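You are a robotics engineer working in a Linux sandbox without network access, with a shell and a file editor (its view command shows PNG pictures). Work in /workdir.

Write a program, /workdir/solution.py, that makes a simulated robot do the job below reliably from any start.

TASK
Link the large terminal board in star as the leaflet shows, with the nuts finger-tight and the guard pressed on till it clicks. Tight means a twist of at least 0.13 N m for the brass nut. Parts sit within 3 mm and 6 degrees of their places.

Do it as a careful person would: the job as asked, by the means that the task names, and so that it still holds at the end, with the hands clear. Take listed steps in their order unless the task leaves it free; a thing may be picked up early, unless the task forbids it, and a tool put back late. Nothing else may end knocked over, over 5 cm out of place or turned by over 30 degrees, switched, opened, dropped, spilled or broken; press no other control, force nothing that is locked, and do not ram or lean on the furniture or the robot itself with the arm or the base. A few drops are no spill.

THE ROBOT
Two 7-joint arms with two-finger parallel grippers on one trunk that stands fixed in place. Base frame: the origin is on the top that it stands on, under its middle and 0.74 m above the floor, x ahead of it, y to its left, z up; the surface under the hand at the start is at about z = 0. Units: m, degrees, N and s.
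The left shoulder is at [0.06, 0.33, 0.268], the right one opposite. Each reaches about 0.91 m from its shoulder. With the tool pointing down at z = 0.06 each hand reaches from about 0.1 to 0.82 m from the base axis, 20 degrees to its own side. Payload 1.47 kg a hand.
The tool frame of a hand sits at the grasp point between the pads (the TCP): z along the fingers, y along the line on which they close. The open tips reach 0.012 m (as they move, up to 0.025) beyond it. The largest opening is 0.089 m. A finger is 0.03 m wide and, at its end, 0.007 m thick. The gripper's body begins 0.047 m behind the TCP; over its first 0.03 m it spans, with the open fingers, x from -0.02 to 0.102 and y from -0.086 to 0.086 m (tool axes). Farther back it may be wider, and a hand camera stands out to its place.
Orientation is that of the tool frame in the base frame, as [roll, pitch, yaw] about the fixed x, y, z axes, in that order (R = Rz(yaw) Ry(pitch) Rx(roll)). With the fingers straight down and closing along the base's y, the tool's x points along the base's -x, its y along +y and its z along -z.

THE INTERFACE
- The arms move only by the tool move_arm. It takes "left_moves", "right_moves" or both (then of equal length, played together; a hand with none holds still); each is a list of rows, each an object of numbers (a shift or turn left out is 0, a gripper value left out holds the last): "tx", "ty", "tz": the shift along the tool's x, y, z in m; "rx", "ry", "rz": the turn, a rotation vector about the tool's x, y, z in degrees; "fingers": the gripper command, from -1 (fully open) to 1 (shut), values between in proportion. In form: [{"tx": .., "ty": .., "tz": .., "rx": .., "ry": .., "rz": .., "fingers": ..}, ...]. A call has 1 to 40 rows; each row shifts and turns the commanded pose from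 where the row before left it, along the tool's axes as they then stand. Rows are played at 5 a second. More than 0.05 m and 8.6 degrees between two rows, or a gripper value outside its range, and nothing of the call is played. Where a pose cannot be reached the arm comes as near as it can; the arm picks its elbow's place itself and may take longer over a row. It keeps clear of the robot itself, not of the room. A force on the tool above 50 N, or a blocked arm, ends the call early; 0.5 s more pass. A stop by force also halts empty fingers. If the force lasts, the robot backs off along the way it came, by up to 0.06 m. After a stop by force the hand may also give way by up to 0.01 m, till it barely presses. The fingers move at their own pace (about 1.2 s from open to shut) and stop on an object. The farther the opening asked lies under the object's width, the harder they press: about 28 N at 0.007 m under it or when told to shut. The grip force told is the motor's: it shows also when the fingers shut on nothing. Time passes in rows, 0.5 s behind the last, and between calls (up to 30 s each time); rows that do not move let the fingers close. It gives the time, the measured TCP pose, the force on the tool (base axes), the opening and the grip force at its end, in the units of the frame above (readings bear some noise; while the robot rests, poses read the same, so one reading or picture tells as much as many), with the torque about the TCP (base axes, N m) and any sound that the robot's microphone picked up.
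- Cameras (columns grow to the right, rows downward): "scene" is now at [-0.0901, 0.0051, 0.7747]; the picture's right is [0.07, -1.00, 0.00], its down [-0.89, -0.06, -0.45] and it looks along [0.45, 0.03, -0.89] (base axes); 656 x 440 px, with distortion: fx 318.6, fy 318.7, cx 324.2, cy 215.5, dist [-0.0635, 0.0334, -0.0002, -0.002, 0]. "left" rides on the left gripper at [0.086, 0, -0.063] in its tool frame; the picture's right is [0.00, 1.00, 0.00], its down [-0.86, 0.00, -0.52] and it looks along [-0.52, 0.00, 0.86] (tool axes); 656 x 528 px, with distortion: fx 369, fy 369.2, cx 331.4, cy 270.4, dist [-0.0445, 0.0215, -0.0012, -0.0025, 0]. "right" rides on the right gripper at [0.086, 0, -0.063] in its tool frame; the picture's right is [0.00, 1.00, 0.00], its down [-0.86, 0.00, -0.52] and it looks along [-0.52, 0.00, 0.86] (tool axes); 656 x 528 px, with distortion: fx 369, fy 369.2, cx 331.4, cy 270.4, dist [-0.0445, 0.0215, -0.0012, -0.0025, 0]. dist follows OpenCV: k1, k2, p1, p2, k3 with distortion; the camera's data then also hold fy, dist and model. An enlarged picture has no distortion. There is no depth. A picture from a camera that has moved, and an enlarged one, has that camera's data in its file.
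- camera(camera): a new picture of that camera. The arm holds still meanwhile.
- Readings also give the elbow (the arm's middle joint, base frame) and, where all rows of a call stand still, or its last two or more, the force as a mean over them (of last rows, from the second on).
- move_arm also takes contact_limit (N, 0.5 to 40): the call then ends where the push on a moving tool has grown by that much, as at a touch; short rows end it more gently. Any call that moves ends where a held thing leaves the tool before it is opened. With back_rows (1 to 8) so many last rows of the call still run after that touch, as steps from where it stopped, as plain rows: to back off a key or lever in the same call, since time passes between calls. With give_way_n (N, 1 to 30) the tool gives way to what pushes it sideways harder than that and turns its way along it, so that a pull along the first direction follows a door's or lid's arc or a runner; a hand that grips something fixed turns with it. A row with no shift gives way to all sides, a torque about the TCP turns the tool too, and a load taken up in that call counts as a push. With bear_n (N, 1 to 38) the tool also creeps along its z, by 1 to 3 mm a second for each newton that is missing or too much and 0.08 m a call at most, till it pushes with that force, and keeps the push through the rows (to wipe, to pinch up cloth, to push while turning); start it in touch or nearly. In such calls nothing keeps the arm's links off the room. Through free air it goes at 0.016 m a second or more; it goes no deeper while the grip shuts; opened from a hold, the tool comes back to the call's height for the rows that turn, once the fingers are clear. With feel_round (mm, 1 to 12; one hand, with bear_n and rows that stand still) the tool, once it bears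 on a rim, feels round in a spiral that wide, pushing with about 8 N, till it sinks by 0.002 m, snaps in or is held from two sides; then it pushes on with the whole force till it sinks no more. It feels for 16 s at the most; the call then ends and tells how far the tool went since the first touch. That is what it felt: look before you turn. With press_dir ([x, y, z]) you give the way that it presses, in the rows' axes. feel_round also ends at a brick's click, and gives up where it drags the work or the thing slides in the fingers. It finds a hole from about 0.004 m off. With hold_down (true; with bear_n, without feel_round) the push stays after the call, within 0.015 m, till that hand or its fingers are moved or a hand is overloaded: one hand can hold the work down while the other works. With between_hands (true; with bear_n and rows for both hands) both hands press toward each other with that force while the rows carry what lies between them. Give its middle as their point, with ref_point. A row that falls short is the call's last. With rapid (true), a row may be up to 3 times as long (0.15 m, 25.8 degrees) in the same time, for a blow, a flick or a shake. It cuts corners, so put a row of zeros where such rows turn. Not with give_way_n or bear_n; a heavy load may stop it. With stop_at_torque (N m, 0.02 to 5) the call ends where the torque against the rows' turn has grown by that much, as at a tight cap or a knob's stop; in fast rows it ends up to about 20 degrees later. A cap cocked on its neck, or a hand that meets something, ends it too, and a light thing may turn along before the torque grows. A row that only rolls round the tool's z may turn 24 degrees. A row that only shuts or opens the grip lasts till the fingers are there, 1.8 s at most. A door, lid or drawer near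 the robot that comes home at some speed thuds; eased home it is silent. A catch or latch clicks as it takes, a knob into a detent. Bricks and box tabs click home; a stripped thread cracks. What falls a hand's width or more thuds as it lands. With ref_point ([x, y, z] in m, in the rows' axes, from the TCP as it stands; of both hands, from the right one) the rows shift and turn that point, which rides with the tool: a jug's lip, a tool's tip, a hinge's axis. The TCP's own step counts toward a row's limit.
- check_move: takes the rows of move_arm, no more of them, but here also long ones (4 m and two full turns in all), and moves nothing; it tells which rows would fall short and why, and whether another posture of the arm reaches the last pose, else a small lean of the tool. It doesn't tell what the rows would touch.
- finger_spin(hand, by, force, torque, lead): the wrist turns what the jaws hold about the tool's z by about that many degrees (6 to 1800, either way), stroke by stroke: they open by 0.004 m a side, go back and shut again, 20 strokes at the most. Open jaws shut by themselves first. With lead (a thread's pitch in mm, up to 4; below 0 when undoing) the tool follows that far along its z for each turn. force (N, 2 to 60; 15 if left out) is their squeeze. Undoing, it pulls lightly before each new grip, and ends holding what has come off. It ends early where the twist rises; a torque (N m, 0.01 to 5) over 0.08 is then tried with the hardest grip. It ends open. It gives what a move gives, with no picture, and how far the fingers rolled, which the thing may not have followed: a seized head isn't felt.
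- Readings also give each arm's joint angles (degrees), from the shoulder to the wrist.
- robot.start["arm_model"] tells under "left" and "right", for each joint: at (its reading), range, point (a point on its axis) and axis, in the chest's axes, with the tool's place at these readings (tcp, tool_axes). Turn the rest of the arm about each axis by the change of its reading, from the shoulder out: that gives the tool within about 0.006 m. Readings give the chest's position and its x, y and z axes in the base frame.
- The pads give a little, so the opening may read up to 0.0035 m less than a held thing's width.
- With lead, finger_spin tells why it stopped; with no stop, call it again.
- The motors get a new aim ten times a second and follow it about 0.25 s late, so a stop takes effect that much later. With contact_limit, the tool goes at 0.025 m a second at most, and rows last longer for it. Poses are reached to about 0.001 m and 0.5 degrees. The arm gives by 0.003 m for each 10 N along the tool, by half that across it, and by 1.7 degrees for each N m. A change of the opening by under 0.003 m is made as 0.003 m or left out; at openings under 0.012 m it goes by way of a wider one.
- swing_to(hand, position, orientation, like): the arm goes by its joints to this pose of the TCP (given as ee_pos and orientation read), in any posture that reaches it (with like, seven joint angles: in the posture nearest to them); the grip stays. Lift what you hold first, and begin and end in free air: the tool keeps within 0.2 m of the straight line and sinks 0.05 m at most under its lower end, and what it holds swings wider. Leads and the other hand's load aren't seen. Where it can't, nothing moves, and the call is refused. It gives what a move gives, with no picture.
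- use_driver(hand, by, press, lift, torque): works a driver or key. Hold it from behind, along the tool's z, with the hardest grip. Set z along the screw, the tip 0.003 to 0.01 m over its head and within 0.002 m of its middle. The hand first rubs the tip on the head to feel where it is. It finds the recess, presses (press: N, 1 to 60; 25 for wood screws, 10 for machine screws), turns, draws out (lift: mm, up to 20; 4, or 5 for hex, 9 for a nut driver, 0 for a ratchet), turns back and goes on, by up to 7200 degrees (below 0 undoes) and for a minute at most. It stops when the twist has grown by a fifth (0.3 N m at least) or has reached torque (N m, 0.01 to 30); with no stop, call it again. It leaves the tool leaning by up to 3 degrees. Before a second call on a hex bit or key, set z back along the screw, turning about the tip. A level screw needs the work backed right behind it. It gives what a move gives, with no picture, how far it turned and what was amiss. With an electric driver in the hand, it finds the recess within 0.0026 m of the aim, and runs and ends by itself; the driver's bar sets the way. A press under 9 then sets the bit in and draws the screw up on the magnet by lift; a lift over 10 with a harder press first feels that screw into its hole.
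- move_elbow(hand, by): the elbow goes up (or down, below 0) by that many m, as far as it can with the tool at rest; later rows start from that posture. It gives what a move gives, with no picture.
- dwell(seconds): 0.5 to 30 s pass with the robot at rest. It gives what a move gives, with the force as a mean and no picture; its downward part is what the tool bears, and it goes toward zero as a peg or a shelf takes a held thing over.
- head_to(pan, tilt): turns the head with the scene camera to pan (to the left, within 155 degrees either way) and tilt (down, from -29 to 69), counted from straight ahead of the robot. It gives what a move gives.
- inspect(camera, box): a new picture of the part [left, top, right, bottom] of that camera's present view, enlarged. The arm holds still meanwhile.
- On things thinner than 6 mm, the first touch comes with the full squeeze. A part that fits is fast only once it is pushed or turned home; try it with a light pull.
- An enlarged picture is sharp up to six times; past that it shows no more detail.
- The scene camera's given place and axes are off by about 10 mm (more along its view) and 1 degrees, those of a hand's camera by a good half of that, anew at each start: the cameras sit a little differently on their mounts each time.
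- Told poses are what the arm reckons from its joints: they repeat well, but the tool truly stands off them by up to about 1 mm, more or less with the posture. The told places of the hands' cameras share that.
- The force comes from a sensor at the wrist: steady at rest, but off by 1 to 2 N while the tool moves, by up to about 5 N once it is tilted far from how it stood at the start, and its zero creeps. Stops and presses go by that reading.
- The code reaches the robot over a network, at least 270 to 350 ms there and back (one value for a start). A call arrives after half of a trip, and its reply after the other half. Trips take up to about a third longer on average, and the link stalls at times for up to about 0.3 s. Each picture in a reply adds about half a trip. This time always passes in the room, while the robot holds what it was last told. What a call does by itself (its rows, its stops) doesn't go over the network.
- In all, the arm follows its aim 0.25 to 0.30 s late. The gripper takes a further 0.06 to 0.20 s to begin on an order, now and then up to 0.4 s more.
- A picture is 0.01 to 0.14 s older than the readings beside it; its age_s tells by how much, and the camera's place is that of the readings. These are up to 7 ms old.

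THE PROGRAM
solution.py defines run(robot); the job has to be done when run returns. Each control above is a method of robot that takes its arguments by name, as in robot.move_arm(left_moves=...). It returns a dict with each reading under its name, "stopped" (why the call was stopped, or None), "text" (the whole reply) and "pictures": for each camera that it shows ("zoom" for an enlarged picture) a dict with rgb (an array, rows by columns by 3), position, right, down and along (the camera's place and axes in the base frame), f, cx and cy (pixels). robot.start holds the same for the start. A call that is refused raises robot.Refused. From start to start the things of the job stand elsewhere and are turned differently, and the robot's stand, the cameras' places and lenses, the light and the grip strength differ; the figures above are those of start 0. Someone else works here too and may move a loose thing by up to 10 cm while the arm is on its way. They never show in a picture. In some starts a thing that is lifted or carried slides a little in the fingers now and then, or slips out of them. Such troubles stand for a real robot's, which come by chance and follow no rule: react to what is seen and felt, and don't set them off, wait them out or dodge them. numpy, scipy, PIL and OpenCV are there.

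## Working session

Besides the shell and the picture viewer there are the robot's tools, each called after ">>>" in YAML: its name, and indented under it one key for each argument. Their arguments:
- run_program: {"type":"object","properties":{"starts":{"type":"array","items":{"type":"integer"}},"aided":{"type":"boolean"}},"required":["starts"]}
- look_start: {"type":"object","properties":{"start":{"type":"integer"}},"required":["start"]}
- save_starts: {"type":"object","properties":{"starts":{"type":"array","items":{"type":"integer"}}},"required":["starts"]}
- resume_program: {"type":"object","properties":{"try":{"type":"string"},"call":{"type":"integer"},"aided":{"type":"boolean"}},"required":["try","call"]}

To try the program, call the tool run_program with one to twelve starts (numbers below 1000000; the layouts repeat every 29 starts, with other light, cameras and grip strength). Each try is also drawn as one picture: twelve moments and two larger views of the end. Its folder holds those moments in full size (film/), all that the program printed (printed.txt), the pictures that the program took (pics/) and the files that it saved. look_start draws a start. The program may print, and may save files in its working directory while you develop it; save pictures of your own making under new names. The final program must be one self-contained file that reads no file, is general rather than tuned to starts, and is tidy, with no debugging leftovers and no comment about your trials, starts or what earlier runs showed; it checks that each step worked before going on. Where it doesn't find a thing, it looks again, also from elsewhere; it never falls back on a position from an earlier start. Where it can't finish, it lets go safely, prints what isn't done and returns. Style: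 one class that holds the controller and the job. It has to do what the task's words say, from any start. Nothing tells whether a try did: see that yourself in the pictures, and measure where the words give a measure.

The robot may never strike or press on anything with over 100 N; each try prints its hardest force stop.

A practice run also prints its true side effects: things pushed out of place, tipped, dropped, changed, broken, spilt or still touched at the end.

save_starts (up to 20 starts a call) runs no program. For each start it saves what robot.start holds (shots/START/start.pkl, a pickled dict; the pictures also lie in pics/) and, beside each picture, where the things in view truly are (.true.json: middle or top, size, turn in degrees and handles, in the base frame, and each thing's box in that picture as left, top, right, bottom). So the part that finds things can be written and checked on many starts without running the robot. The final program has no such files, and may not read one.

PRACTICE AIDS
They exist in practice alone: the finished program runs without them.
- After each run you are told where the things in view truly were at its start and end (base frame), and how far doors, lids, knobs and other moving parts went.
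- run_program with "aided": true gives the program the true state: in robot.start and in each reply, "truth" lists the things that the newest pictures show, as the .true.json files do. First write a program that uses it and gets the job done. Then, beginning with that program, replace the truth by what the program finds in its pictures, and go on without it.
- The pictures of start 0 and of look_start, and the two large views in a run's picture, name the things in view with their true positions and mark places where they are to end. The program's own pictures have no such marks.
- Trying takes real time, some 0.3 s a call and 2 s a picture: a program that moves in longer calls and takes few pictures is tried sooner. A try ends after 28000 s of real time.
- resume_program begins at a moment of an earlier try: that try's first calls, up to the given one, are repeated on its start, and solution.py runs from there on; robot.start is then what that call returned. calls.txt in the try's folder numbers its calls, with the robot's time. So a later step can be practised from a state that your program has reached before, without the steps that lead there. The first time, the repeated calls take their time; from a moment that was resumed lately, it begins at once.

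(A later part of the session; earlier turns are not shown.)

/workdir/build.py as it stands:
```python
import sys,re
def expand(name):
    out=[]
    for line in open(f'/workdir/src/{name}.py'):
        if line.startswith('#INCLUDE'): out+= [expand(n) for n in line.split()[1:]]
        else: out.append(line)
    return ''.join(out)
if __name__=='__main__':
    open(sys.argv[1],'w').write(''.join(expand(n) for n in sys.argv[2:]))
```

```bash
cd /workdir; ls; wc -l src/*.py; cat mk.sh
```

```text
__pycache__
build.py
mk.sh
pics
runs
shots
solution.py
src
src_v1
start0
tmp
   30 src/00_head.py
   67 src/01_const.py
   62 src/10_geom.py
  155 src/20_motion.py
  345 src/30_vision.py
   55 src/35_fallen.py
  177 src/40_bench.py
  164 src/50_take.py
  196 src/60_fit.py
   65 src/90_dev.py
    5 src/91_quick.py
   73 src/exp_collect.py
   35 src/exp_drop.py
   45 src/exp_reach.py
   19 src/main.py
 1493 total
#!/bin/bash
cd /workdir
if [ "$1" = final ]; then python3 build.py solution.py 00_head 01_const main; else python3 build.py solution.py 00_head 01_const main 90_dev "$@"; fi
python3 -m py_compile solution.py && wc -l solution.py
```

```bash
cd /workdir; cat src/00_head.py src/01_const.py src/main.py src/10_geom.py
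```

```text
"""Links the large terminal board in star: link, three nuts, two barriers, guard.

Lengths are in mm, angles in degrees, poses are 4 x 4 matrices in the base frame.
Hand frame: at the TCP, y along the jaws' travel, z up the fingers, the camera on the -x side.
Part frame: at the part's middle, x along it, y across the faces that are gripped, z up.
Board frame: on the bench under the block's middle, x toward the row W2 U2 V2, z up.
"""
import functools
import itertools
import re

import cv2
import numpy as np
from scipy.optimize import least_squares
from scipy.spatial import ConvexHull
from scipy.spatial.transform import Rotation

SIDES = {"left": 1, "right": -1}
TOOL_TO_HAND = np.diag([-1.0, 1.0, -1.0, 1.0])
FULL_GAP = 88.8
TIP_REACH = ([0, 10, 22, 31, 40, 55, 70, FULL_GAP], [24.3, 25.1, 25.2, 24.8, 24.3, 22.0, 18.6, 12.2])
TIP = 25.0
TRAVEL_HEIGHT, HIGH = 150, 340
LEANS, MOST_TILT = (0, 15, -15, 28, -28, 44, -44), 52
CAMERA_POLE = [(-45, 45, -45, 45, 0, 100), (-70, 72, -28, 28, 90, 125)]

# An arm comes and goes tucked in. Postures at the side: the hand's distance from the shoulder, and the joint angles.
SIDEWAYS = 76
TUCKED = (280, [-SIDEWAYS, -38, 0, 128, 0, 90, 0])
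PARKED = (410, [80, 10, -155, 110, 3, 85, -5])

# The board: where its studs and slots are, what is solid, and the marks that the cameras fix it by.
STUD_ROW, STUD_PITCH, SLOT_X, BLOCK_TOP = 22.5, 45.0, -25.0, 36.3
BOARD_SOLIDS = [(-94, 94, -125, 125, 0, 10), (-79, 79, -98, 98, 0, 37), (-97, -79, -55, 55, 0, 36),
                (-12, 12, 94, 124, 0, 52), (-12, 12, -124, -94, 0, 52),
                (-47, -3, -28, 28, 0, 49), (-33, -12, -55, 55, 0, 52), (13, 32, -55, 55, 0, 44),
                *[(x - 5, x + 5, y - 5, y + 5, 0, 61) for x in (STUD_ROW, -STUD_ROW) for y in (-STUD_PITCH, 0, STUD_PITCH)],
                *[(x - 7, x + 7, y - 7, y + 7, 0, 17) for x in (82, -82) for y in (112, -112)]]
BACK_WALL = [(440, 900, -900, 900, 0, 900), (320, 900, -900, 900, 330, 900)]
LABELS = {"W2": (46.1, 45), "U2": (46.1, 0), "V2": (46.1, -45), "U1": (-47, 45), "V1": (-47, 0), "W1": (-47, -45)}
LETTER_WIDTH = {"W": 9.44, "U": 7.22, "V": 6.67}
STROKES = {"W": [[(-4, -3.3), (-2.05, 3), (0, -3.1), (2.05, 3), (4, -3.3)]],
           "U": [[(-2.3, -3.2), (-2.3, 1), (-1.6, 2.5), (0, 2.9), (1.6, 2.5), (2.3, 1), (2.3, -3.2)]],
           "V": [[(-2.5, -3.3), (0, 3), (2.5, -3.3)]],
           "1": [[(-1.6, -2), (0.25, -3.1), (0.25, 2.7)], [(-1.6, 2.75), (2, 2.75)]],
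           "2": [[(-1.8, -1.8), (-1.4, -2.7), (0, -3.1), (1.3, -2.7), (1.7, -1.55), (1.1, -0.35), (-1.4, 1.7),
                  (-1.9, 2.7), (2, 2.7)]]}
LID_HOLES = [(x, y, 38.2) for x in (72, -72) for y in (90.1, -90.1)]
MARK_PIXEL = 0.25

# The leaflet: its sheet in a frame at the middle of its foot, and its dark drawings (y, z, half sizes, darkness).
LEAFLET_LEAN = 29.0
LEAFLET_SHEET = (0, 3, -210, 210, 0, 302)
LEAFLET_INK = [(-129, 68, 67, 53, 1.0), (22, 74, 55, 30, 1.0), (150, 202, 38, 22, 1.0), (-153, 181, 48, 40, 0.6),
               (50, 188, 38, 22, 0.4), (-54, 187, 38, 22, 0.4), (150, 53, 38, 22, 0.4), (25, 283, 170, 10, 0.5)]

# The loose parts. hue: direction of the colour; period: turn after which it looks the same; waits: heights of its
# middle; entry: how far above its seat it meets the board; push: force to get it in; stand: the fixture that it
# waits in, and sunk: how deep; rests: its axes that may point up when it is laid down, each with a cost.
EITHER_FACE = [((0, 0, 1), 0), ((0, 0, -1), 0)]
PARTS = {
    "guard": dict(size=(121, 31, 31), hue=47, period=180, waits=(15.5,), entry=25, push=4,
                  rests=[((0, 0, 1), 0), ((0, 1, 0), 70), ((0, -1, 0), 70)]),
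    "link": dict(size=(112, 22, 3), hue=78, period=180, waits=(17.5, 1.5), entry=17, push=4, rests=EITHER_FACE,
                 stand=[(-60, 60, -28, 28, -17.5, -13), (19, 25, -20, 20, -17.5, -2), (-25, -19, -20, 20, -17.5, -2)]),
    "barrier": dict(size=(40, 4, 48), hue=165, period=180, waits=(30,), entry=13, push=11,
                    rests=[((0, 0, 1), 0), ((0, 1, 0), -5), ((0, -1, 0), -5)],
                    stand=[(-26, 26, -8, 8, -30, -12), (-32, 32, -24, 24, -30, -24)], sunk=13),
    "nut": dict(size=(19.6, 17, 10), hue=78, period=60, waits=(5,), entry=5, push=4, rests=EITHER_FACE),
}

# Ways to grip a part. turn: yaw and roll that bring y across the gripped faces; size: of what is gripped, so turned;
# tip: height of the fingertips over its middle; shifts: places along it; fits: the part can be fitted from this grip,
# while from the others it is only moved or turned over.
GRIPS = {
    "guard": [dict(turn=(0, 0), size=(121, 31, 31), tip=-2, shifts=(0, 42, -42), cost=0, fits=True),
              dict(turn=(0, 0), size=(121, 31, 31), tip=7.5, shifts=(0, 35, -35), cost=70, fits=False),
              dict(turn=(0, 90), size=(121, 31, 31), tip=7.5, shifts=(0, 35, -35), cost=70, fits=False)],
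    "link": [dict(turn=(0, 0), size=(112, 22, 3), tip=-4.5, shifts=(0,), cost=0, fits=True),
             dict(turn=(0, 0), size=(112, 22, 3), tip=-3, shifts=(0, 20, -20, 38, -38), cost=70, fits=False),
             dict(turn=(0, 90), size=(112, 3, 22), tip=4, shifts=(0, 20, -20, 38, -38), cost=70, fits=False)],
    "barrier": [dict(turn=(0, 0), size=(40, 4, 48), tip=8, shifts=(0, 8, -8), cost=0, fits=True),
                dict(turn=(90, 0), size=(4, 40, 48), tip=-3, shifts=(0, 6, -6), cost=30, fits=True),
                dict(turn=(0, 0), size=(40, 4, 48), tip=12, shifts=(0, 12, -12), cost=90, fits=False),
                dict(turn=(90, 0), size=(4, 40, 48), tip=-3, shifts=(0, 12, -12, 24, -24), cost=90, fits=False),
                dict(turn=(0, 90), size=(40, 48, 4), tip=-3, shifts=(0, 12, -12, 24, -24), cost=90, fits=False)],
    "nut": [dict(turn=(0, 0), size=(9.8, 17, 10), tip=-3, shifts=(0, 8, -8), cost=0, fits=True),
            dict(turn=(0, 0), size=(9.8, 17, 10), tip=-3, shifts=(0, 13, -13), cost=70, fits=False),
            dict(turn=(30, 0), size=(2, 19.6, 8), tip=-3.5, shifts=(0, 9, -9, 12, -12), cost=75, fits=False)],
}

# The leaflet's steps: the part, and its place in the board frame (x, y, z, yaw).
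STEPS = [("link", (STUD_ROW, 0, 45.5, 90)),
         *[("nut", (STUD_ROW, y, 52, 0)) for y in (STUD_PITCH, 0, -STUD_PITCH)],
         *[("barrier", (SLOT_X, y, 60, 0)) for y in (STUD_PITCH / 2, -STUD_PITCH / 2)],
         ("guard", (STUD_ROW, 0, 51.5, 90))]
THREAD_PITCH, THREAD_LENGTH, TIGHT = 1.5, 9.0, 0.2


class StarLinker:
    """The controller and the job."""

    def __init__(self, robot):
        self.robot, self.reading, self.heard = robot, robot.start, []
        self.shoulder = {side: 1000 * np.array(robot.start["arm_model"][side]["point"][0][:2]) for side in SIDES}
        self.mount_error = {camera: np.eye(4) for camera in ("scene", *SIDES)}
        self.marks, self.shapes = self.make_marks(), self.make_shapes()
        self.side, self.board = None, None
        self.furniture, self.stands, self.loose, self.fitted = [], [], [], []
        self.astray, self.failed_grasps, self.held = {}, [], None

#INCLUDE 10_geom 20_motion 30_vision 35_fallen 40_bench 50_take 60_fit


def run(robot):
    StarLinker(robot).run()
    # ------------------------------------------------------------------ geometry

    @staticmethod
    def pose(x=0.0, y=0.0, z=0.0, yaw=0.0, pitch=0.0, roll=0.0):
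        out = np.eye(4)
        out[:3, :3] = Rotation.from_euler("ZYX", [yaw, pitch, roll], degrees=True).as_matrix()
        out[:3, 3] = x, y, z
        return out

    @staticmethod
    def coords(pose):
        """The inverse of pose(): x, y, z, yaw, pitch, roll."""
        return np.r_[pose[:3, 3], Rotation.from_matrix(pose[:3, :3]).as_euler("ZYX", degrees=True)]

    @staticmethod
    def apply(pose, points):
        return np.asarray(points, float) @ pose[:3, :3].T + pose[:3, 3]

    @staticmethod
    def wrap(angle, period=360):
        return (angle + period / 2) % period - period / 2

    def raised(self, pose, by):
        return self.pose(z=by) @ pose

    @staticmethod
    def tilt(pose):
        return np.degrees(np.arccos(np.clip(pose[2, 2], -1, 1)))

    @staticmethod
    def box_points(bounds, spacing=np.inf):
        """Points on the surface of a box (x0, x1, y0, y1, z0, z1); by default its corners."""
        bounds = np.reshape(bounds, (3, 2))
        axes = [np.linspace(a, b, 2 + int(abs(b - a) / spacing)) for a, b in bounds]
        points = np.array(list(itertools.product(*axes)))
        return points[(points[:, :, None] == bounds).any(axis=(1, 2))]

    def box_distance(self, points, frame, bounds):
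        """Signed distance of points from a box that is given in a frame."""
        local = self.apply(np.linalg.inv(frame), points)
        out = np.maximum(np.array(bounds[0::2]) - local, local - np.array(bounds[1::2]))
        return np.linalg.norm(np.maximum(out, 0), axis=-1) + np.minimum(out.max(axis=-1), 0)

    def distance(self, points, solids):
        """Signed distance of points from the nearest of some boxes, each given with its frame."""
        return np.min([self.box_distance(points, *solid) for solid in solids], axis=0)

    @staticmethod
    def finger_boxes(gap):
        """Pad, backing and knuckle of both fingers in the hand frame."""
        tip = -np.interp(gap, *TIP_REACH)
        pieces = [(15, 0, 7, 0, 42), (9, 7, 13, 8, 44), (16, 0, 20, 41, 58), (9, 15, 35, 50, 70), (9, 15, 52, 62, 95)]
        return [(-half, half, *sorted((s * (gap / 2 + y0), s * min(gap / 2 + y1, 86))), tip + z0, tip + z1)
                for half, y0, y1, z0, z1 in pieces for s in (1, -1)]

    @functools.lru_cache(maxsize=None)
    def hand_points(self, gap):
        """Points on the fingers, and points on the gripper's body, camera and wrist."""
        body = [(-104, 22, -52, 52, 47, 77), (-104, 40, -55, 55, 77, 125), (-50, 50, -55, 55, 125, 290)]
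        return (np.vstack([self.box_points(b, 9) for b in self.finger_boxes(gap)]),
                np.vstack([self.box_points(b, 22) for b in body]))
```

```bash
cd /workdir; cat src/20_motion.py src/30_vision.py
```

```text
    # -------------------------------------------------------------------- motion

    def call(self, control, **arguments):
        """Runs a control of the robot and keeps its readings."""
        self.reading = getattr(self.robot, control)(**arguments)
        self.heard += re.findall(r"heard: (.*)", self.reading["text"])
        return self.reading["stopped"]

    def hand(self, side):
        roll, pitch, yaw = self.reading[side + "_orientation"]
        return self.pose(*1000 * np.array(self.reading[side + "_ee_pos"]), yaw, pitch, roll) @ TOOL_TO_HAND

    def gap(self, side):
        return 1000 * self.reading[side + "_grip_width"]

    def force(self, side):
        return np.array(self.reading[side + "_wrist_force"])

    def polar(self, side, pose):
        """Distance and bearing of a pose from a shoulder."""
        x, y = pose[:2, 3] - self.shoulder[side]
        return np.hypot(x, y), np.degrees(np.arctan2(y, x))

    def twist(self, side, pose):
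        """The wrist's roll at a hand pose, 0 with the camera facing away from the shoulder."""
        return self.wrap(self.coords(pose)[3] - self.polar(side, pose)[1] - 180)

    def path(self, side, stops, step=35.0, turn=8.0):
        """Hand poses from the present one through the stops, never turning past the wrist's end."""
        knots = []
        for stop in [self.hand(side), *stops]:
            twist = self.twist(side, stop)
            if not knots:
                joint = SIDES[side] * self.reading[side + "_joint angles"][6]
                twist = joint + self.wrap(twist - joint)
            knot = self.coords(stop)
            knot[3] = twist + self.polar(side, stop)[1] + 180
            if knots and abs(self.wrap(knot[3] - knots[-1][3])) < 12:
                knot[3] = knots[-1][3] + self.wrap(knot[3] - knots[-1][3])
            knots.append(knot)
        poses = [self.pose(*knots[0])]
        for a, b in zip(knots, knots[1:]):
            count = int(np.ceil(max(np.linalg.norm((b - a)[:3]) / step, np.linalg.norm((b - a)[3:]) / turn, 1e-6)))
            poses += [self.pose(*(a + (b - a) * (i + 1) / count)) for i in range(count)]
        return poses

    @staticmethod
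    def rows(poses):
        """The rows of move_arm that lead along hand poses."""
        out = []
        for a, b in zip(poses, poses[1:]):
            step = TOOL_TO_HAND @ np.linalg.inv(a) @ b @ TOOL_TO_HAND
            values = [*step[:3, 3] / 1000, *Rotation.from_matrix(step[:3, :3]).as_rotvec(degrees=True)]
            out.append(dict(zip(("tx", "ty", "tz", "rx", "ry", "rz"), map(float, values))))
        return out

    @staticmethod
    def jaws(gap):
        """A row that drives the jaws to an opening."""
        return {"fingers": float(np.clip(1 - 2 * gap / FULL_GAP, -1, 1))}

    def play(self, side, rows, **options):
        """Plays rows; returns why they were stopped, or None."""
        for first in range(0, len(rows), 40):
            stopped = self.call("move_arm", **{side + "_moves": rows[first:first + 40]}, **options)
            if stopped:
                return stopped
        return None

    def move(self, side, *stops, gap=None, step=35.0, **options):
        rows = self.rows(self.path(side, stops, step))
        if gap is not None:
            rows[0].update(self.jaws(gap))
        return self.play(side, rows, **options)

    def set_gap(self, side, gap):
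        self.play(side, [self.jaws(gap)])
        return self.gap(side)

    def reachable(self, side, stops):
        rows = self.rows(self.path(side, stops, step=400.0, turn=90.0))
        return "every row is in reach" in self.robot.check_move(**{side + "_moves": rows})["text"]

    def around(self, side, distance, bearing, z, twist=0.0):
        """An upright hand pose, given from the shoulder."""
        x, y = self.shoulder[side] + distance * np.array([np.cos(np.radians(bearing)), np.sin(np.radians(bearing))])
        return self.pose(x, y, z, bearing + 180 + twist)

    def routes(self, side, goal, height):
        """Ways from the present hand pose to another: straight over, round the shoulder, and both higher up."""
        for level, round_about in itertools.product((height, HIGH), (False, True)):
            up, over = (self.raised(p, max(0, level - p[2, 3])) for p in (self.hand(side), goal))
            a, b = (np.array([*self.polar(side, p), p[2, 3], self.twist(side, p)]) for p in (up, over))
            knots = [a + share * (b - a) for share in (0.25, 0.5, 0.75) if round_about]
            yield [up, *[self.around(side, max(knot[0], 260), *knot[1:]) for knot in knots], over, goal]

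    def clearance(self, poses, gap, solids):
        """How near the fingers come to solids at hand poses, and how near the rest of the hand comes to them or the bench."""
        fingers, body = [np.vstack([self.apply(pose, part) for pose in poses]) for part in self.hand_points(gap)]
        return self.distance(fingers, solids).min(), min(self.distance(body, solids).min(), body[:, 2].min())

    def route(self, side, goal, height=TRAVEL_HEIGHT, onward=()):
        """Stops that lead to a pose through free air, with further poses in reach from there; None if there are none."""
        for stops in self.routes(side, goal, height):
            poses = [pose for pose in self.path(side, stops[:-1], 60, 25) if pose[2, 3] > height - 1]
            if min(self.clearance(poses, FULL_GAP, self.solids())) > 15 and self.reachable(side, [*stops, *onward]):
                return stops
        return None

    def lower(self, side, goal, contact, limit, up=(0, 0, 1)):
        """Goes straight down to a pose, aiming anew above the height where it may meet something; tells of a touch."""
        def above(height):
            return self.pose(*np.multiply(up, height)) @ goal

        here = (self.hand(side) - goal)[:3, 3] @ up
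        return bool(self.move(side, above(here), above(min(here, contact + 6)), contact_limit=8)
                    or self.move(side, above(min(here, contact + 2)), goal, step=6, contact_limit=limit))

    def rise(self, side, height=TRAVEL_HEIGHT):
        hand = self.hand(side)
        return self.move(side, self.raised(hand, height - hand[2, 3])) if hand[2, 3] < height - 1 else None

    def swing(self, side, posture):
        """Changes the posture of an arm that is out at its side; straight, if the joints find no way."""
        distance, joints = posture
        goal = self.around(side, distance, SIDEWAYS * SIDES[side], 360)
        yaw, pitch, roll = self.coords(goal @ TOOL_TO_HAND)[3:]
        try:
            self.call("swing_to", hand=side, position=list(goal[:3, 3] / 1000), orientation=[roll, pitch, yaw], like=joints)
        except self.robot.Refused:
            self.move(side, goal)

    def sweep(self, side, bearing):
        """Tucks an arm in, high over the bench, and turns it about its shoulder."""
        self.rise(side)
        start = self.polar(side, self.hand(side))[1], np.clip(self.twist(side, self.hand(side)), -150, 150)
        knots = np.linspace(start, (bearing * SIDES[side], 0), 7)
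        self.move(side, *[self.around(side, TUCKED[0], heading, 360, twist) for heading, twist in knots])
        if np.linalg.norm(self.hand(side)[:2, 3] - self.around(side, TUCKED[0], bearing * SIDES[side], 360)[:2, 3]) > 30:
            raise RuntimeError(f"the {side} arm is held up")

    def park(self, side):
        """Takes an arm out of the other arm's way and out of the scene camera's view."""
        self.sweep(side, SIDEWAYS)
        self.swing(side, PARKED)

    def use(self, side):
        """Leaves the bench to one arm, or with None to neither."""
        if side != self.side:
            if self.side:
                self.park(self.side)
            self.side = side
            if side:
                self.swing(side, TUCKED)
                self.sweep(side, -25)
    # -------------------------------------------------------------------- vision

    def look(self, camera, box=None):
        """A view: an undistorted picture with its lens and the told pose of its camera."""
        if box is None:
            picture = self.robot.camera(camera=camera)["pictures"][camera]
        else:
            picture = self.robot.inspect(camera=camera, box=box)["pictures"]["zoom"]
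        lens = np.array([[picture["f"], 0, picture["cx"]], [0, picture.get("fy", picture["f"]), picture["cy"]], [0, 0, 1]])
        rgb = np.ascontiguousarray(picture["rgb"], np.uint8)
        if "dist" in picture:
            rgb = cv2.undistort(rgb, lens, np.array(picture["dist"], float))
        return dict(camera=camera, rgb=rgb.astype(np.float32), lens=lens, told=self.told_eye(picture))

    @staticmethod
    def told_eye(picture):
        eye = np.eye(4)
        eye[:3, :3] = Rotation.from_matrix(np.array([picture["right"], picture["down"], picture["along"]]).T).as_matrix()
        eye[:3, 3] = 1000 * np.array(picture["position"])
        return eye

    def eye(self, view):
        return view["told"] @ self.mount_error[view["camera"]]

    def project(self, view, points):
        seen = self.apply(np.linalg.inv(self.eye(view)), points) @ view["lens"].T
        return seen[..., :2] / np.maximum(seen[..., 2:], 1e-3)

    def on_level(self, view, pixel, z):
        """The point at a height that a pixel looks at."""
        eye = self.eye(view)
        ray = eye[:3, :3] @ np.linalg.solve(view["lens"], [*pixel, 1.0])
        return eye[:3, 3] + ray * (z - eye[2, 3]) / ray[2]

    def scale(self, view, point):
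        """Pixels per mm at a point."""
        return view["lens"][0, 0] / max(self.apply(np.linalg.inv(self.eye(view)), point)[2], 1.0)

    def enlarge(self, view, point, radius):
        """An enlarged view of the surroundings of a point; the view itself if that gains little."""
        height, width = view["rgb"].shape[:2]
        half = np.array([width / height, 1]) * max(radius * self.scale(view, point), height / 12)
        if half[1] > height / 2.8:
            return view
        middle = np.clip(self.project(view, point), half, [width, height] - half)
        return self.look(view["camera"], [int(round(v)) for v in (*middle - half, *middle + half)])

    @staticmethod
    def sample(image, pixels):
        pixels = np.asarray(pixels, np.float32)
        return cv2.remap(image, pixels[..., 0], pixels[..., 1], cv2.INTER_LINEAR, borderMode=cv2.BORDER_REPLICATE)

    def flatten(self, view, frame, half_x, half_y, pixel):
        """The plane z = 0 of a frame as a picture with x up and y to the left, its points, and what of it is in view."""
        xs, ys = (np.arange(round(half / pixel), -round(half / pixel) - 1, -1) * pixel for half in (half_x, half_y))
        points = self.apply(frame, np.stack(np.broadcast_arrays(xs[:, None], ys[None], 0.0), axis=-1))
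        pixels = self.project(view, points)
        return self.sample(view["rgb"], pixels), points, self.in_picture(view, pixels)

    @staticmethod
    def in_picture(view, pixels):
        return ((pixels > 2) & (pixels < np.array(view["rgb"].shape[1::-1]) - 3)).all(axis=-1)

    @staticmethod
    def chroma(rgb):
        """Redness and yellowness, which shadows change little."""
        red, green, blue = np.moveaxis(rgb, -1, 0)
        return np.stack([red - green, (red + green) / 2 - blue], axis=-1) / (red + green + blue + 30)[..., None]

    @staticmethod
    def tint(chroma, hue):
        """How strongly colours point along a hue."""
        along = chroma @ np.array([np.cos(np.radians(hue)), np.sin(np.radians(hue))], np.float32)
        across = chroma @ np.array([-np.sin(np.radians(hue)), np.cos(np.radians(hue))], np.float32)
        return np.clip(along - 1.5 * np.abs(across), 0, 0.16)

    def hidden_by(self, view, solids):
        """A mask of the pixels that boxes, each given with its frame, cover."""
        mask = np.zeros(view["rgb"].shape[:2], np.uint8)
        for frame, bounds in solids:
            points = self.apply(frame, self.box_points(bounds, 40))
            points = points[self.apply(np.linalg.inv(self.eye(view)), points)[:, 2] > 20]
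            if len(points) > 2:
                cv2.fillConvexPoly(mask, cv2.convexHull(self.project(view, points).astype(np.int32)), 1)
        return mask

    # -------------------------------------------------------- board and leaflet

    def find_board(self, view):
        """The board's rough pose, by the blue box around its brown block; None if it is not in view."""
        pixel = 4.0
        rgb, points, seen = self.flatten(view, self.pose(400, 0, 36), 420, 600, pixel)
        chroma = self.chroma(rgb)
        chroma -= np.median(chroma[seen], axis=0)
        colour = np.clip(chroma.sum(axis=-1), -0.2, 0.1) * seen
        x, y = np.meshgrid(*[np.arange(36, -37, -1) * pixel] * 2, indexing="ij")
        best = (0.5, None)
        for yaw in range(-90, 90, 3):
            local = self.apply(self.pose(yaw=-yaw), np.stack([x, y, 0 * x], axis=-1))
            block, box = ((np.abs(local[..., :2]) < half).all(axis=-1) for half in ((53, 70), (79, 97)))
            fit = cv2.matchTemplate(colour, (1.6 * block - box).astype(np.float32), cv2.TM_CCOEFF_NORMED)
            _, score, _, (column, row) = cv2.minMaxLoc(fit)
            if score > best[0]:
                best = (score, self.pose(*points[row + 36, column + 36, :2], yaw=yaw))
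        return best[1]

    def find_leaflet(self, view):
        """The frame of the leaflet's sheet, by the pattern of its drawings; None if it is not in view."""
        pixel = 5.0
        z, y = np.meshgrid(np.arange(300, -1, -pixel), np.arange(205, -206, -pixel), indexing="ij")
        ink = sum(dark * ((abs(y - y0) < wide) & (abs(z - z0) < high)) for y0, z0, wide, high, dark in LEAFLET_INK)
        grey = np.log(cv2.GaussianBlur(view["rgb"].sum(axis=-1), (0, 0), 1) + 30)
        strip = np.stack(np.broadcast_arrays(0.0, np.arange(650, -651, -pixel), z[:, :1]), axis=-1)
        best = (0.45, None)
        for ahead, yaw in itertools.product(range(60, 460, 8), range(-36, 37, 3)):
            frame = self.pose(*self.board[:2, 3], yaw=yaw) @ self.pose(ahead, pitch=LEAFLET_LEAN)
            shown = self.sample(grey, self.project(view, self.apply(frame, strip)))
            _, score, _, (column, _) = cv2.minMaxLoc(cv2.matchTemplate(shown, -ink.astype(np.float32), cv2.TM_CCOEFF_NORMED))
            if score > best[0]:
                best = (score, frame @ self.pose(y=650 - 205 - column * pixel))
        return best[1]

    def make_marks(self):
        """The board's labels and lid screw holes: place in the board frame, picture from above, colour weights."""
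        marks, fine = [], 20
        for text, (x, y) in LABELS.items():
            canvas = np.zeros((int(9.25 * fine), int(18.25 * fine)), np.uint8)
            for character, shift in zip(text, (-2.9, LETTER_WIDTH[text[0]] / 2 - 0.1)):
                lines = [np.int32((np.array(line) + (9.125 + shift, 4.625)) * fine) for line in STROKES[character]]
                cv2.polylines(canvas, lines, False, 255, int(1.25 * fine))
            marks.append(((x, y, BLOCK_TOP), canvas, (0, 0.5, 0.5)))
        for hole in LID_HOLES:
            canvas = np.full((int(10.25 * fine),) * 2, 255, np.uint8)
            marks.append((hole, cv2.circle(canvas, (len(canvas) // 2,) * 2, int(2.7 * fine), 0, -1), (0, 0.3, 0.7)))
        shrink = 1 / (fine * MARK_PIXEL)
        return [(np.array(place, float), cv2.GaussianBlur(cv2.resize(canvas, None, None, shrink, shrink, cv2.INTER_AREA)
                                                          .astype(np.float32), (0, 0), 1), np.float32(weights))
                for place, canvas, weights in marks]

    def sight_marks(self, view, board, reach):
        """The marks that a view shows within a reach of their places: board points and pixels."""
        maps = []
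        for place, template, weights in self.marks:
            half = reach + (np.array(template.shape) // 2) * MARK_PIXEL
            rgb, _, seen = self.flatten(view, board @ self.pose(*place), *half, MARK_PIXEL)
            fit = cv2.matchTemplate(rgb @ weights, template, cv2.TM_CCOEFF_NORMED)
            whole = cv2.matchTemplate(np.float32(~seen), np.ones_like(template), cv2.TM_CCORR) < 0.1 * template.size
            maps.append(np.maximum(fit, 0) * whole)
        slack = np.ones((int(2 * min(reach, 5) / MARK_PIXEL) + 1,) * 2, np.uint8)
        votes = cv2.blur(sum(cv2.dilate(fit, slack) ** 4 for fit in maps), (9, 9))
        near = cv2.dilate(np.uint8(votes == votes.max()), slack) if reach > 5 else 1
        places, pixels = [], []
        for (place, _, _), fit in zip(self.marks, maps):
            _, score, _, (column, row) = cv2.minMaxLoc(fit * near)
            if score > 0.72 and 0 < row < len(fit) - 1 and 0 < column < len(fit) - 1:
                peak = [row + self.vertex(*fit[row - 1:row + 2, column]), column + self.vertex(*fit[row, column - 1:column + 2])]
                shift = (len(fit) // 2 - np.array(peak)) * MARK_PIXEL
                places.append(place)
                pixels.append(self.project(view, self.apply(board, place + [*shift, 0])))
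        return np.reshape(places, (-1, 3)), np.reshape(pixels, (-1, 2))

    @staticmethod
    def vertex(before, peak, after):
        """Where between its neighbours the top of a sampled peak lies."""
        return np.clip((after - before) / np.maximum(2 * (2 * peak - before - after), 1e-6), -0.5, 0.5)

    def adjust(self, sightings, board_spread, mount_spread=(1e-3,) * 6):
        """Fits the board's pose and the camera's seat on its hand to sighted marks; gives the typical miss in pixels."""
        camera, board = sightings[0][0]["camera"], self.board
        spread = np.r_[board_spread, mount_spread]
        mount = self.mount_error[camera]

        def misses(change):
            self.board = board @ self.pose(*change[:4])
            self.mount_error[camera] = mount @ self.pose(*change[4:])
            return np.concatenate([(self.project(view, self.apply(self.board, places)) - pixels).ravel()
                                   for view, places, pixels in sightings])

        result = least_squares(lambda u: np.r_[misses(u * spread), 0.5 * u], np.zeros(10), loss="soft_l1", f_scale=0.7)
        return np.median(np.abs(misses(result.x * spread)))

    # ----------------------------------------------------------------- the parts

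    def make_shapes(self):
        """For each kind of part its wire model."""
        def ring(radius, z, x=0.0, count=24):
            angles = np.linspace(0, 2 * np.pi, count + 1)
            return np.c_[x + radius * np.cos(angles), radius * np.sin(angles), np.full(count + 1, z)]

        guard = self.box_points((-60.3, 60.3, -15.5, 15.5, -15.5, 15.5))
        barrier = np.vstack([self.box_points((-20, 20, -2, 2, -24, 19)), self.box_points((-15, 15, -2, 2, -24, 24))])
        return {
            "link": self.wire_model([ring(11, z, x) for z in (-1.5, 1.5) for x in (-45, 45)],
                                    [ring(5.35, z, x, 16) for z in (-1.5, 1.5) for x in (-45, 0, 45)]),
            "nut": self.wire_model([ring(8.4, -5), ring(8.4, 5), ring(9.8, -4, count=6), ring(9.8, 4, count=6)],
                                   [ring(radius, z) for z in (-5, 5) for radius in (8.4, 6.35)]),
            "barrier": self.wire_model([barrier], barrier[[[1, 3], [9, 11], [13, 15], [5, 7]]]),
            "guard": self.wire_model([guard], [guard[[1, 3, 7, 5, 1]]]),
        }

    @staticmethod
    def wire_model(corners, lines):
        """Points on the edges of a convex body and on lines on its top or bottom, each with a second point a little
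        farther along its edge and with the normals of the faces on its two sides (for a line, one and none)."""
        hull = ConvexHull(np.vstack(corners))
        faces = hull.equations[:, :3]
        edges = [(*hull.points[np.delete(hull.simplices[i], k)], faces[i], faces[j])
                 for i, row in enumerate(hull.neighbors) for k, j in enumerate(row) if i < j and faces[i] @ faces[j] < 0.9999]
        edges += [(a, b, (0, 0, np.sign(a[2])), (0, 0, 0)) for line in lines for a, b in zip(line, line[1:])]
        dots = []
        for a, b, *normals in edges:
            length = np.linalg.norm(b - a)
            count = max(1, round(np.sqrt(length) * 1.6))
            dots += [(a + (b - a) * share, a + (b - a) * (share + 0.1 / length), *normals) for share in (np.arange(count) + 0.5) / count]
        return np.array(dots)

    @staticmethod
    def showing(wires, eye):
        """Which points of a wire model lie on its outline or on a line that faces an eye, given in the part's frame."""
        facing = np.einsum("pfk,...k->...pf", wires[:, 2:], eye) > np.einsum("pfk,pk->pf", wires[:, 2:], wires[:, 0])
        return facing[..., 0] != facing[..., 1]

    def edge_pixels(self, view, pairs):
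        """Where pairs of points on edges lie in the picture, and the edges' normals there."""
        pixels, onward = np.moveaxis(self.project(view, pairs), -2, 0)
        along = onward - pixels
        return pixels, along[..., ::-1] * (1, -1) / np.linalg.norm(along, axis=-1, keepdims=True)

    def edge_pairs(self, view, kind, pose, resting):
        """The pairs of points of a part's wire model that a view should show."""
        wires = self.shapes[kind]
        shown = self.showing(wires, (np.linalg.inv(pose) @ self.eye(view))[:3, 3])
        if resting and "sunk" in PARTS[kind] and pose[2, 2] > 0.9:
            shown &= wires[:, 0, 2] > PARTS[kind]["sunk"] - PARTS[kind]["size"][2] / 2
        return wires[shown, :2]

    def features(self, rgb):
        light = np.log(rgb.sum(axis=-1, keepdims=True) + 60)
        return cv2.GaussianBlur(np.dstack([7 * self.chroma(rgb), light]), (0, 0), 0.8)

    def contrast(self, features, pixels, normals):
        return np.linalg.norm(self.sample(features, pixels + normals) - self.sample(features, pixels - normals), axis=-1)

    def scan(self, view, kind, pose, resting, axes, step):
        """The few best poses out of a grid round a pose; axes gives the values for x, y, z, yaw, pitch and roll."""
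        grid = np.array(list(itertools.product(*axes)), float)
        pairs = self.edge_pairs(view, kind, pose, resting)
        normals = np.float32(self.edge_pixels(view, self.apply(pose, pairs))[1])
        shrink = min(1.0, 1.6 / (step * self.scale(view, pose[:3, 3])))
        features = self.features(cv2.resize(view["rgb"], None, None, shrink, shrink, cv2.INTER_AREA))
        turns = Rotation.from_euler("ZYX", grid[:, 3:], degrees=True).as_matrix()
        pixels = self.project(view, self.apply(pose, pairs[:, 0] @ turns.transpose(0, 2, 1) + grid[:, None, :3]))
        pixels = (pixels + 0.5) * shrink - 0.5
        contrast = self.contrast(features, pixels, normals)
        score, best = (contrast / (contrast + 0.25)).mean(axis=1), []
        for _ in range(3):
            best.append(pose @ self.pose(*grid[score.argmax()]))
            score[np.linalg.norm(pixels - pixels[score.argmax()], axis=-1).mean(axis=1) < 1.5] = -1
        return best

    def seek_edges(self, view, kind, pose, resting, reach):
        """Seeks a part's edges near where a pose puts them. Gives how clearly each shows, and a function that tells
        for any pose how far each is missed, in half reaches."""
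        if "features" not in view:
            view["features"] = self.features(view["rgb"])
        pairs = self.edge_pairs(view, kind, pose, resting)
        pixels, normals = self.edge_pixels(view, self.apply(pose, pairs))
        width = max(reach * self.scale(view, pose[:3, 3]), 0.9)
        offsets = np.arange(-np.ceil(2 * width) - 1, np.ceil(2 * width) + 1.5)
        line = pixels[:, None] + normals[:, None] * offsets[:, None]
        contrast = self.contrast(view["features"], line, normals[:, None]) * self.in_picture(view, line)
        middle = contrast[:, 1:-1]
        peaks = (middle >= contrast[:, :-2]) & (middle >= contrast[:, 2:])
        merit = peaks * middle / (middle + 0.25) * np.exp(-0.5 * (offsets[1:-1] / width) ** 2)
        index, rows = merit.argmax(axis=1) + 1, np.arange(len(pairs))
        found = offsets[index] + self.vertex(*(contrast[rows, index + i] for i in (-1, 0, 1)))
        weight = np.clip(contrast[rows, index] / 0.08 - 0.5, 0, 1) * peaks.any(axis=1)

        def misses(other):
            shift = self.project(view, self.apply(other, pairs[:, 0])) - pixels
            return weight * ((shift * normals).sum(axis=1) - found) * 2 / width

        return weight, misses

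    def refine(self, views, kind, pose, resting, spread, reach):
        """Draws a part's pose onto the edges in views. Gives the share of its edges that show there, and the pose."""
        spread, unknown, moved = np.array(spread, float), np.zeros(6), pose
        for width in np.geomspace(reach, 0.25, 4):
            weights, measures = zip(*[self.seek_edges(view, kind, moved, resting, width) for view in views])

            def misses(u):
                trial = pose @ self.pose(*u * spread)
                return np.concatenate([measure(trial) for measure in measures])

            def tempered(u):
                miss = misses(u)
                return np.r_[np.sign(miss) * np.sqrt(np.log1p(miss ** 2)), 0.7 * u]

            unknown = least_squares(tempered, unknown, max_nfev=8).x
            moved = pose @ self.pose(*unknown * spread)
        return float(np.mean(np.concatenate(weights) * np.exp(-0.25 * misses(unknown) ** 2))), moved

    def spot(self, view, kind, solids):
        """Points on the bench, outside of given solids, that have a part's colour; the likeliest first."""
        part, pixel = PARTS[kind], 2.0
        frame = self.pose(self.board[0, 3] + 30, 0, part["waits"][0])
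        rgb, points, seen = self.flatten(view, frame, 400, 620, pixel)
        chroma = self.chroma(rgb)
        ground = cv2.medianBlur(np.uint8(np.clip(np.dstack([chroma, chroma[..., 0]]) * 400 + 128, 0, 255)), 61)
        free = seen & (points[..., 0] > -30) & (self.sample(self.hidden_by(view, solids), self.project(view, points)) == 0)
        tint = self.tint(chroma - (ground[..., :2] - np.float32(127.5)) / 400, part["hue"]) * free
        strength = cv2.GaussianBlur(tint, (0, 0), max(part["size"]) / 4.5 / pixel)
        peaks = np.argwhere((strength == cv2.dilate(strength, np.ones((9, 9), np.uint8))) & (strength > 0.012))
        return [points[row, column] for row, column in sorted(peaks, key=lambda p: -strength[tuple(p)])]

    def match(self, view, kind, point):
        """How well a resting part fits the view near a point (0 to 1), and its pose."""
        part = PARTS[kind]
        length, scale = max(part["size"]), self.scale(view, point)
        shrink = min(1.0, 70 / (length * scale))
        chroma = self.chroma(cv2.resize(view["rgb"], None, None, shrink, shrink, cv2.INTER_AREA))
        tint = np.pad(self.tint(chroma - np.median(chroma, axis=(0, 1)), part["hue"]), 1)
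        half, reach = int(0.8 * length * scale * shrink), int((0.3 * length + 4) * scale * shrink)
        fits = []
        for z in part["waits"]:
            pixel, tried = self.project(view, point), []
            for _ in range(2):
                centre, tried = self.on_level(view, pixel, z), []
                window = cv2.getRectSubPix(tint, (2 * (half + reach) + 1,) * 2, tuple((pixel + 0.5) * shrink + 0.5))
                for yaw in range(0, part["period"], 5):
                    corners = self.apply(self.pose(*centre, yaw), self.shapes[kind][:, 0])
                    corners[:, 2] = np.maximum(corners[:, 2], corners[:, 2].min() + part.get("sunk", 0))
                    outline = cv2.convexHull(np.int32(((self.project(view, corners) - pixel) * shrink + half) * 16))
                    shape = cv2.fillConvexPoly(np.zeros((2 * half + 1,) * 2, np.float32), outline, 1, cv2.LINE_8, 4)
                    _, score, _, place = cv2.minMaxLoc(cv2.matchTemplate(window, shape, cv2.TM_CCOEFF_NORMED))
                    tried.append((score, yaw, pixel + (np.array(place) - reach) / shrink))
                score, yaw, pixel = max(tried, key=lambda entry: entry[0])
            rough, step = self.pose(*self.on_level(view, pixel, z), yaw), 0.4 + length / 110
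            shifts, turns = np.arange(-4, 5) * step, np.arange(-5, 6) * min(6, 115 * step / length)
            along = np.arange(-10, 11) * step if length > 100 else shifts
            for start in self.scan(view, kind, rough, True, (along, shifts, [0], turns, [0], [0]), step):
                share, pose = self.refine([view], kind, start, True, (5, 5, 0, 10, 0, 0), step)
                fits.append((share * min(1.0, max(score, 0) / 0.65) ** 2, pose))
        return max(fits, key=lambda fit: fit[0])
```

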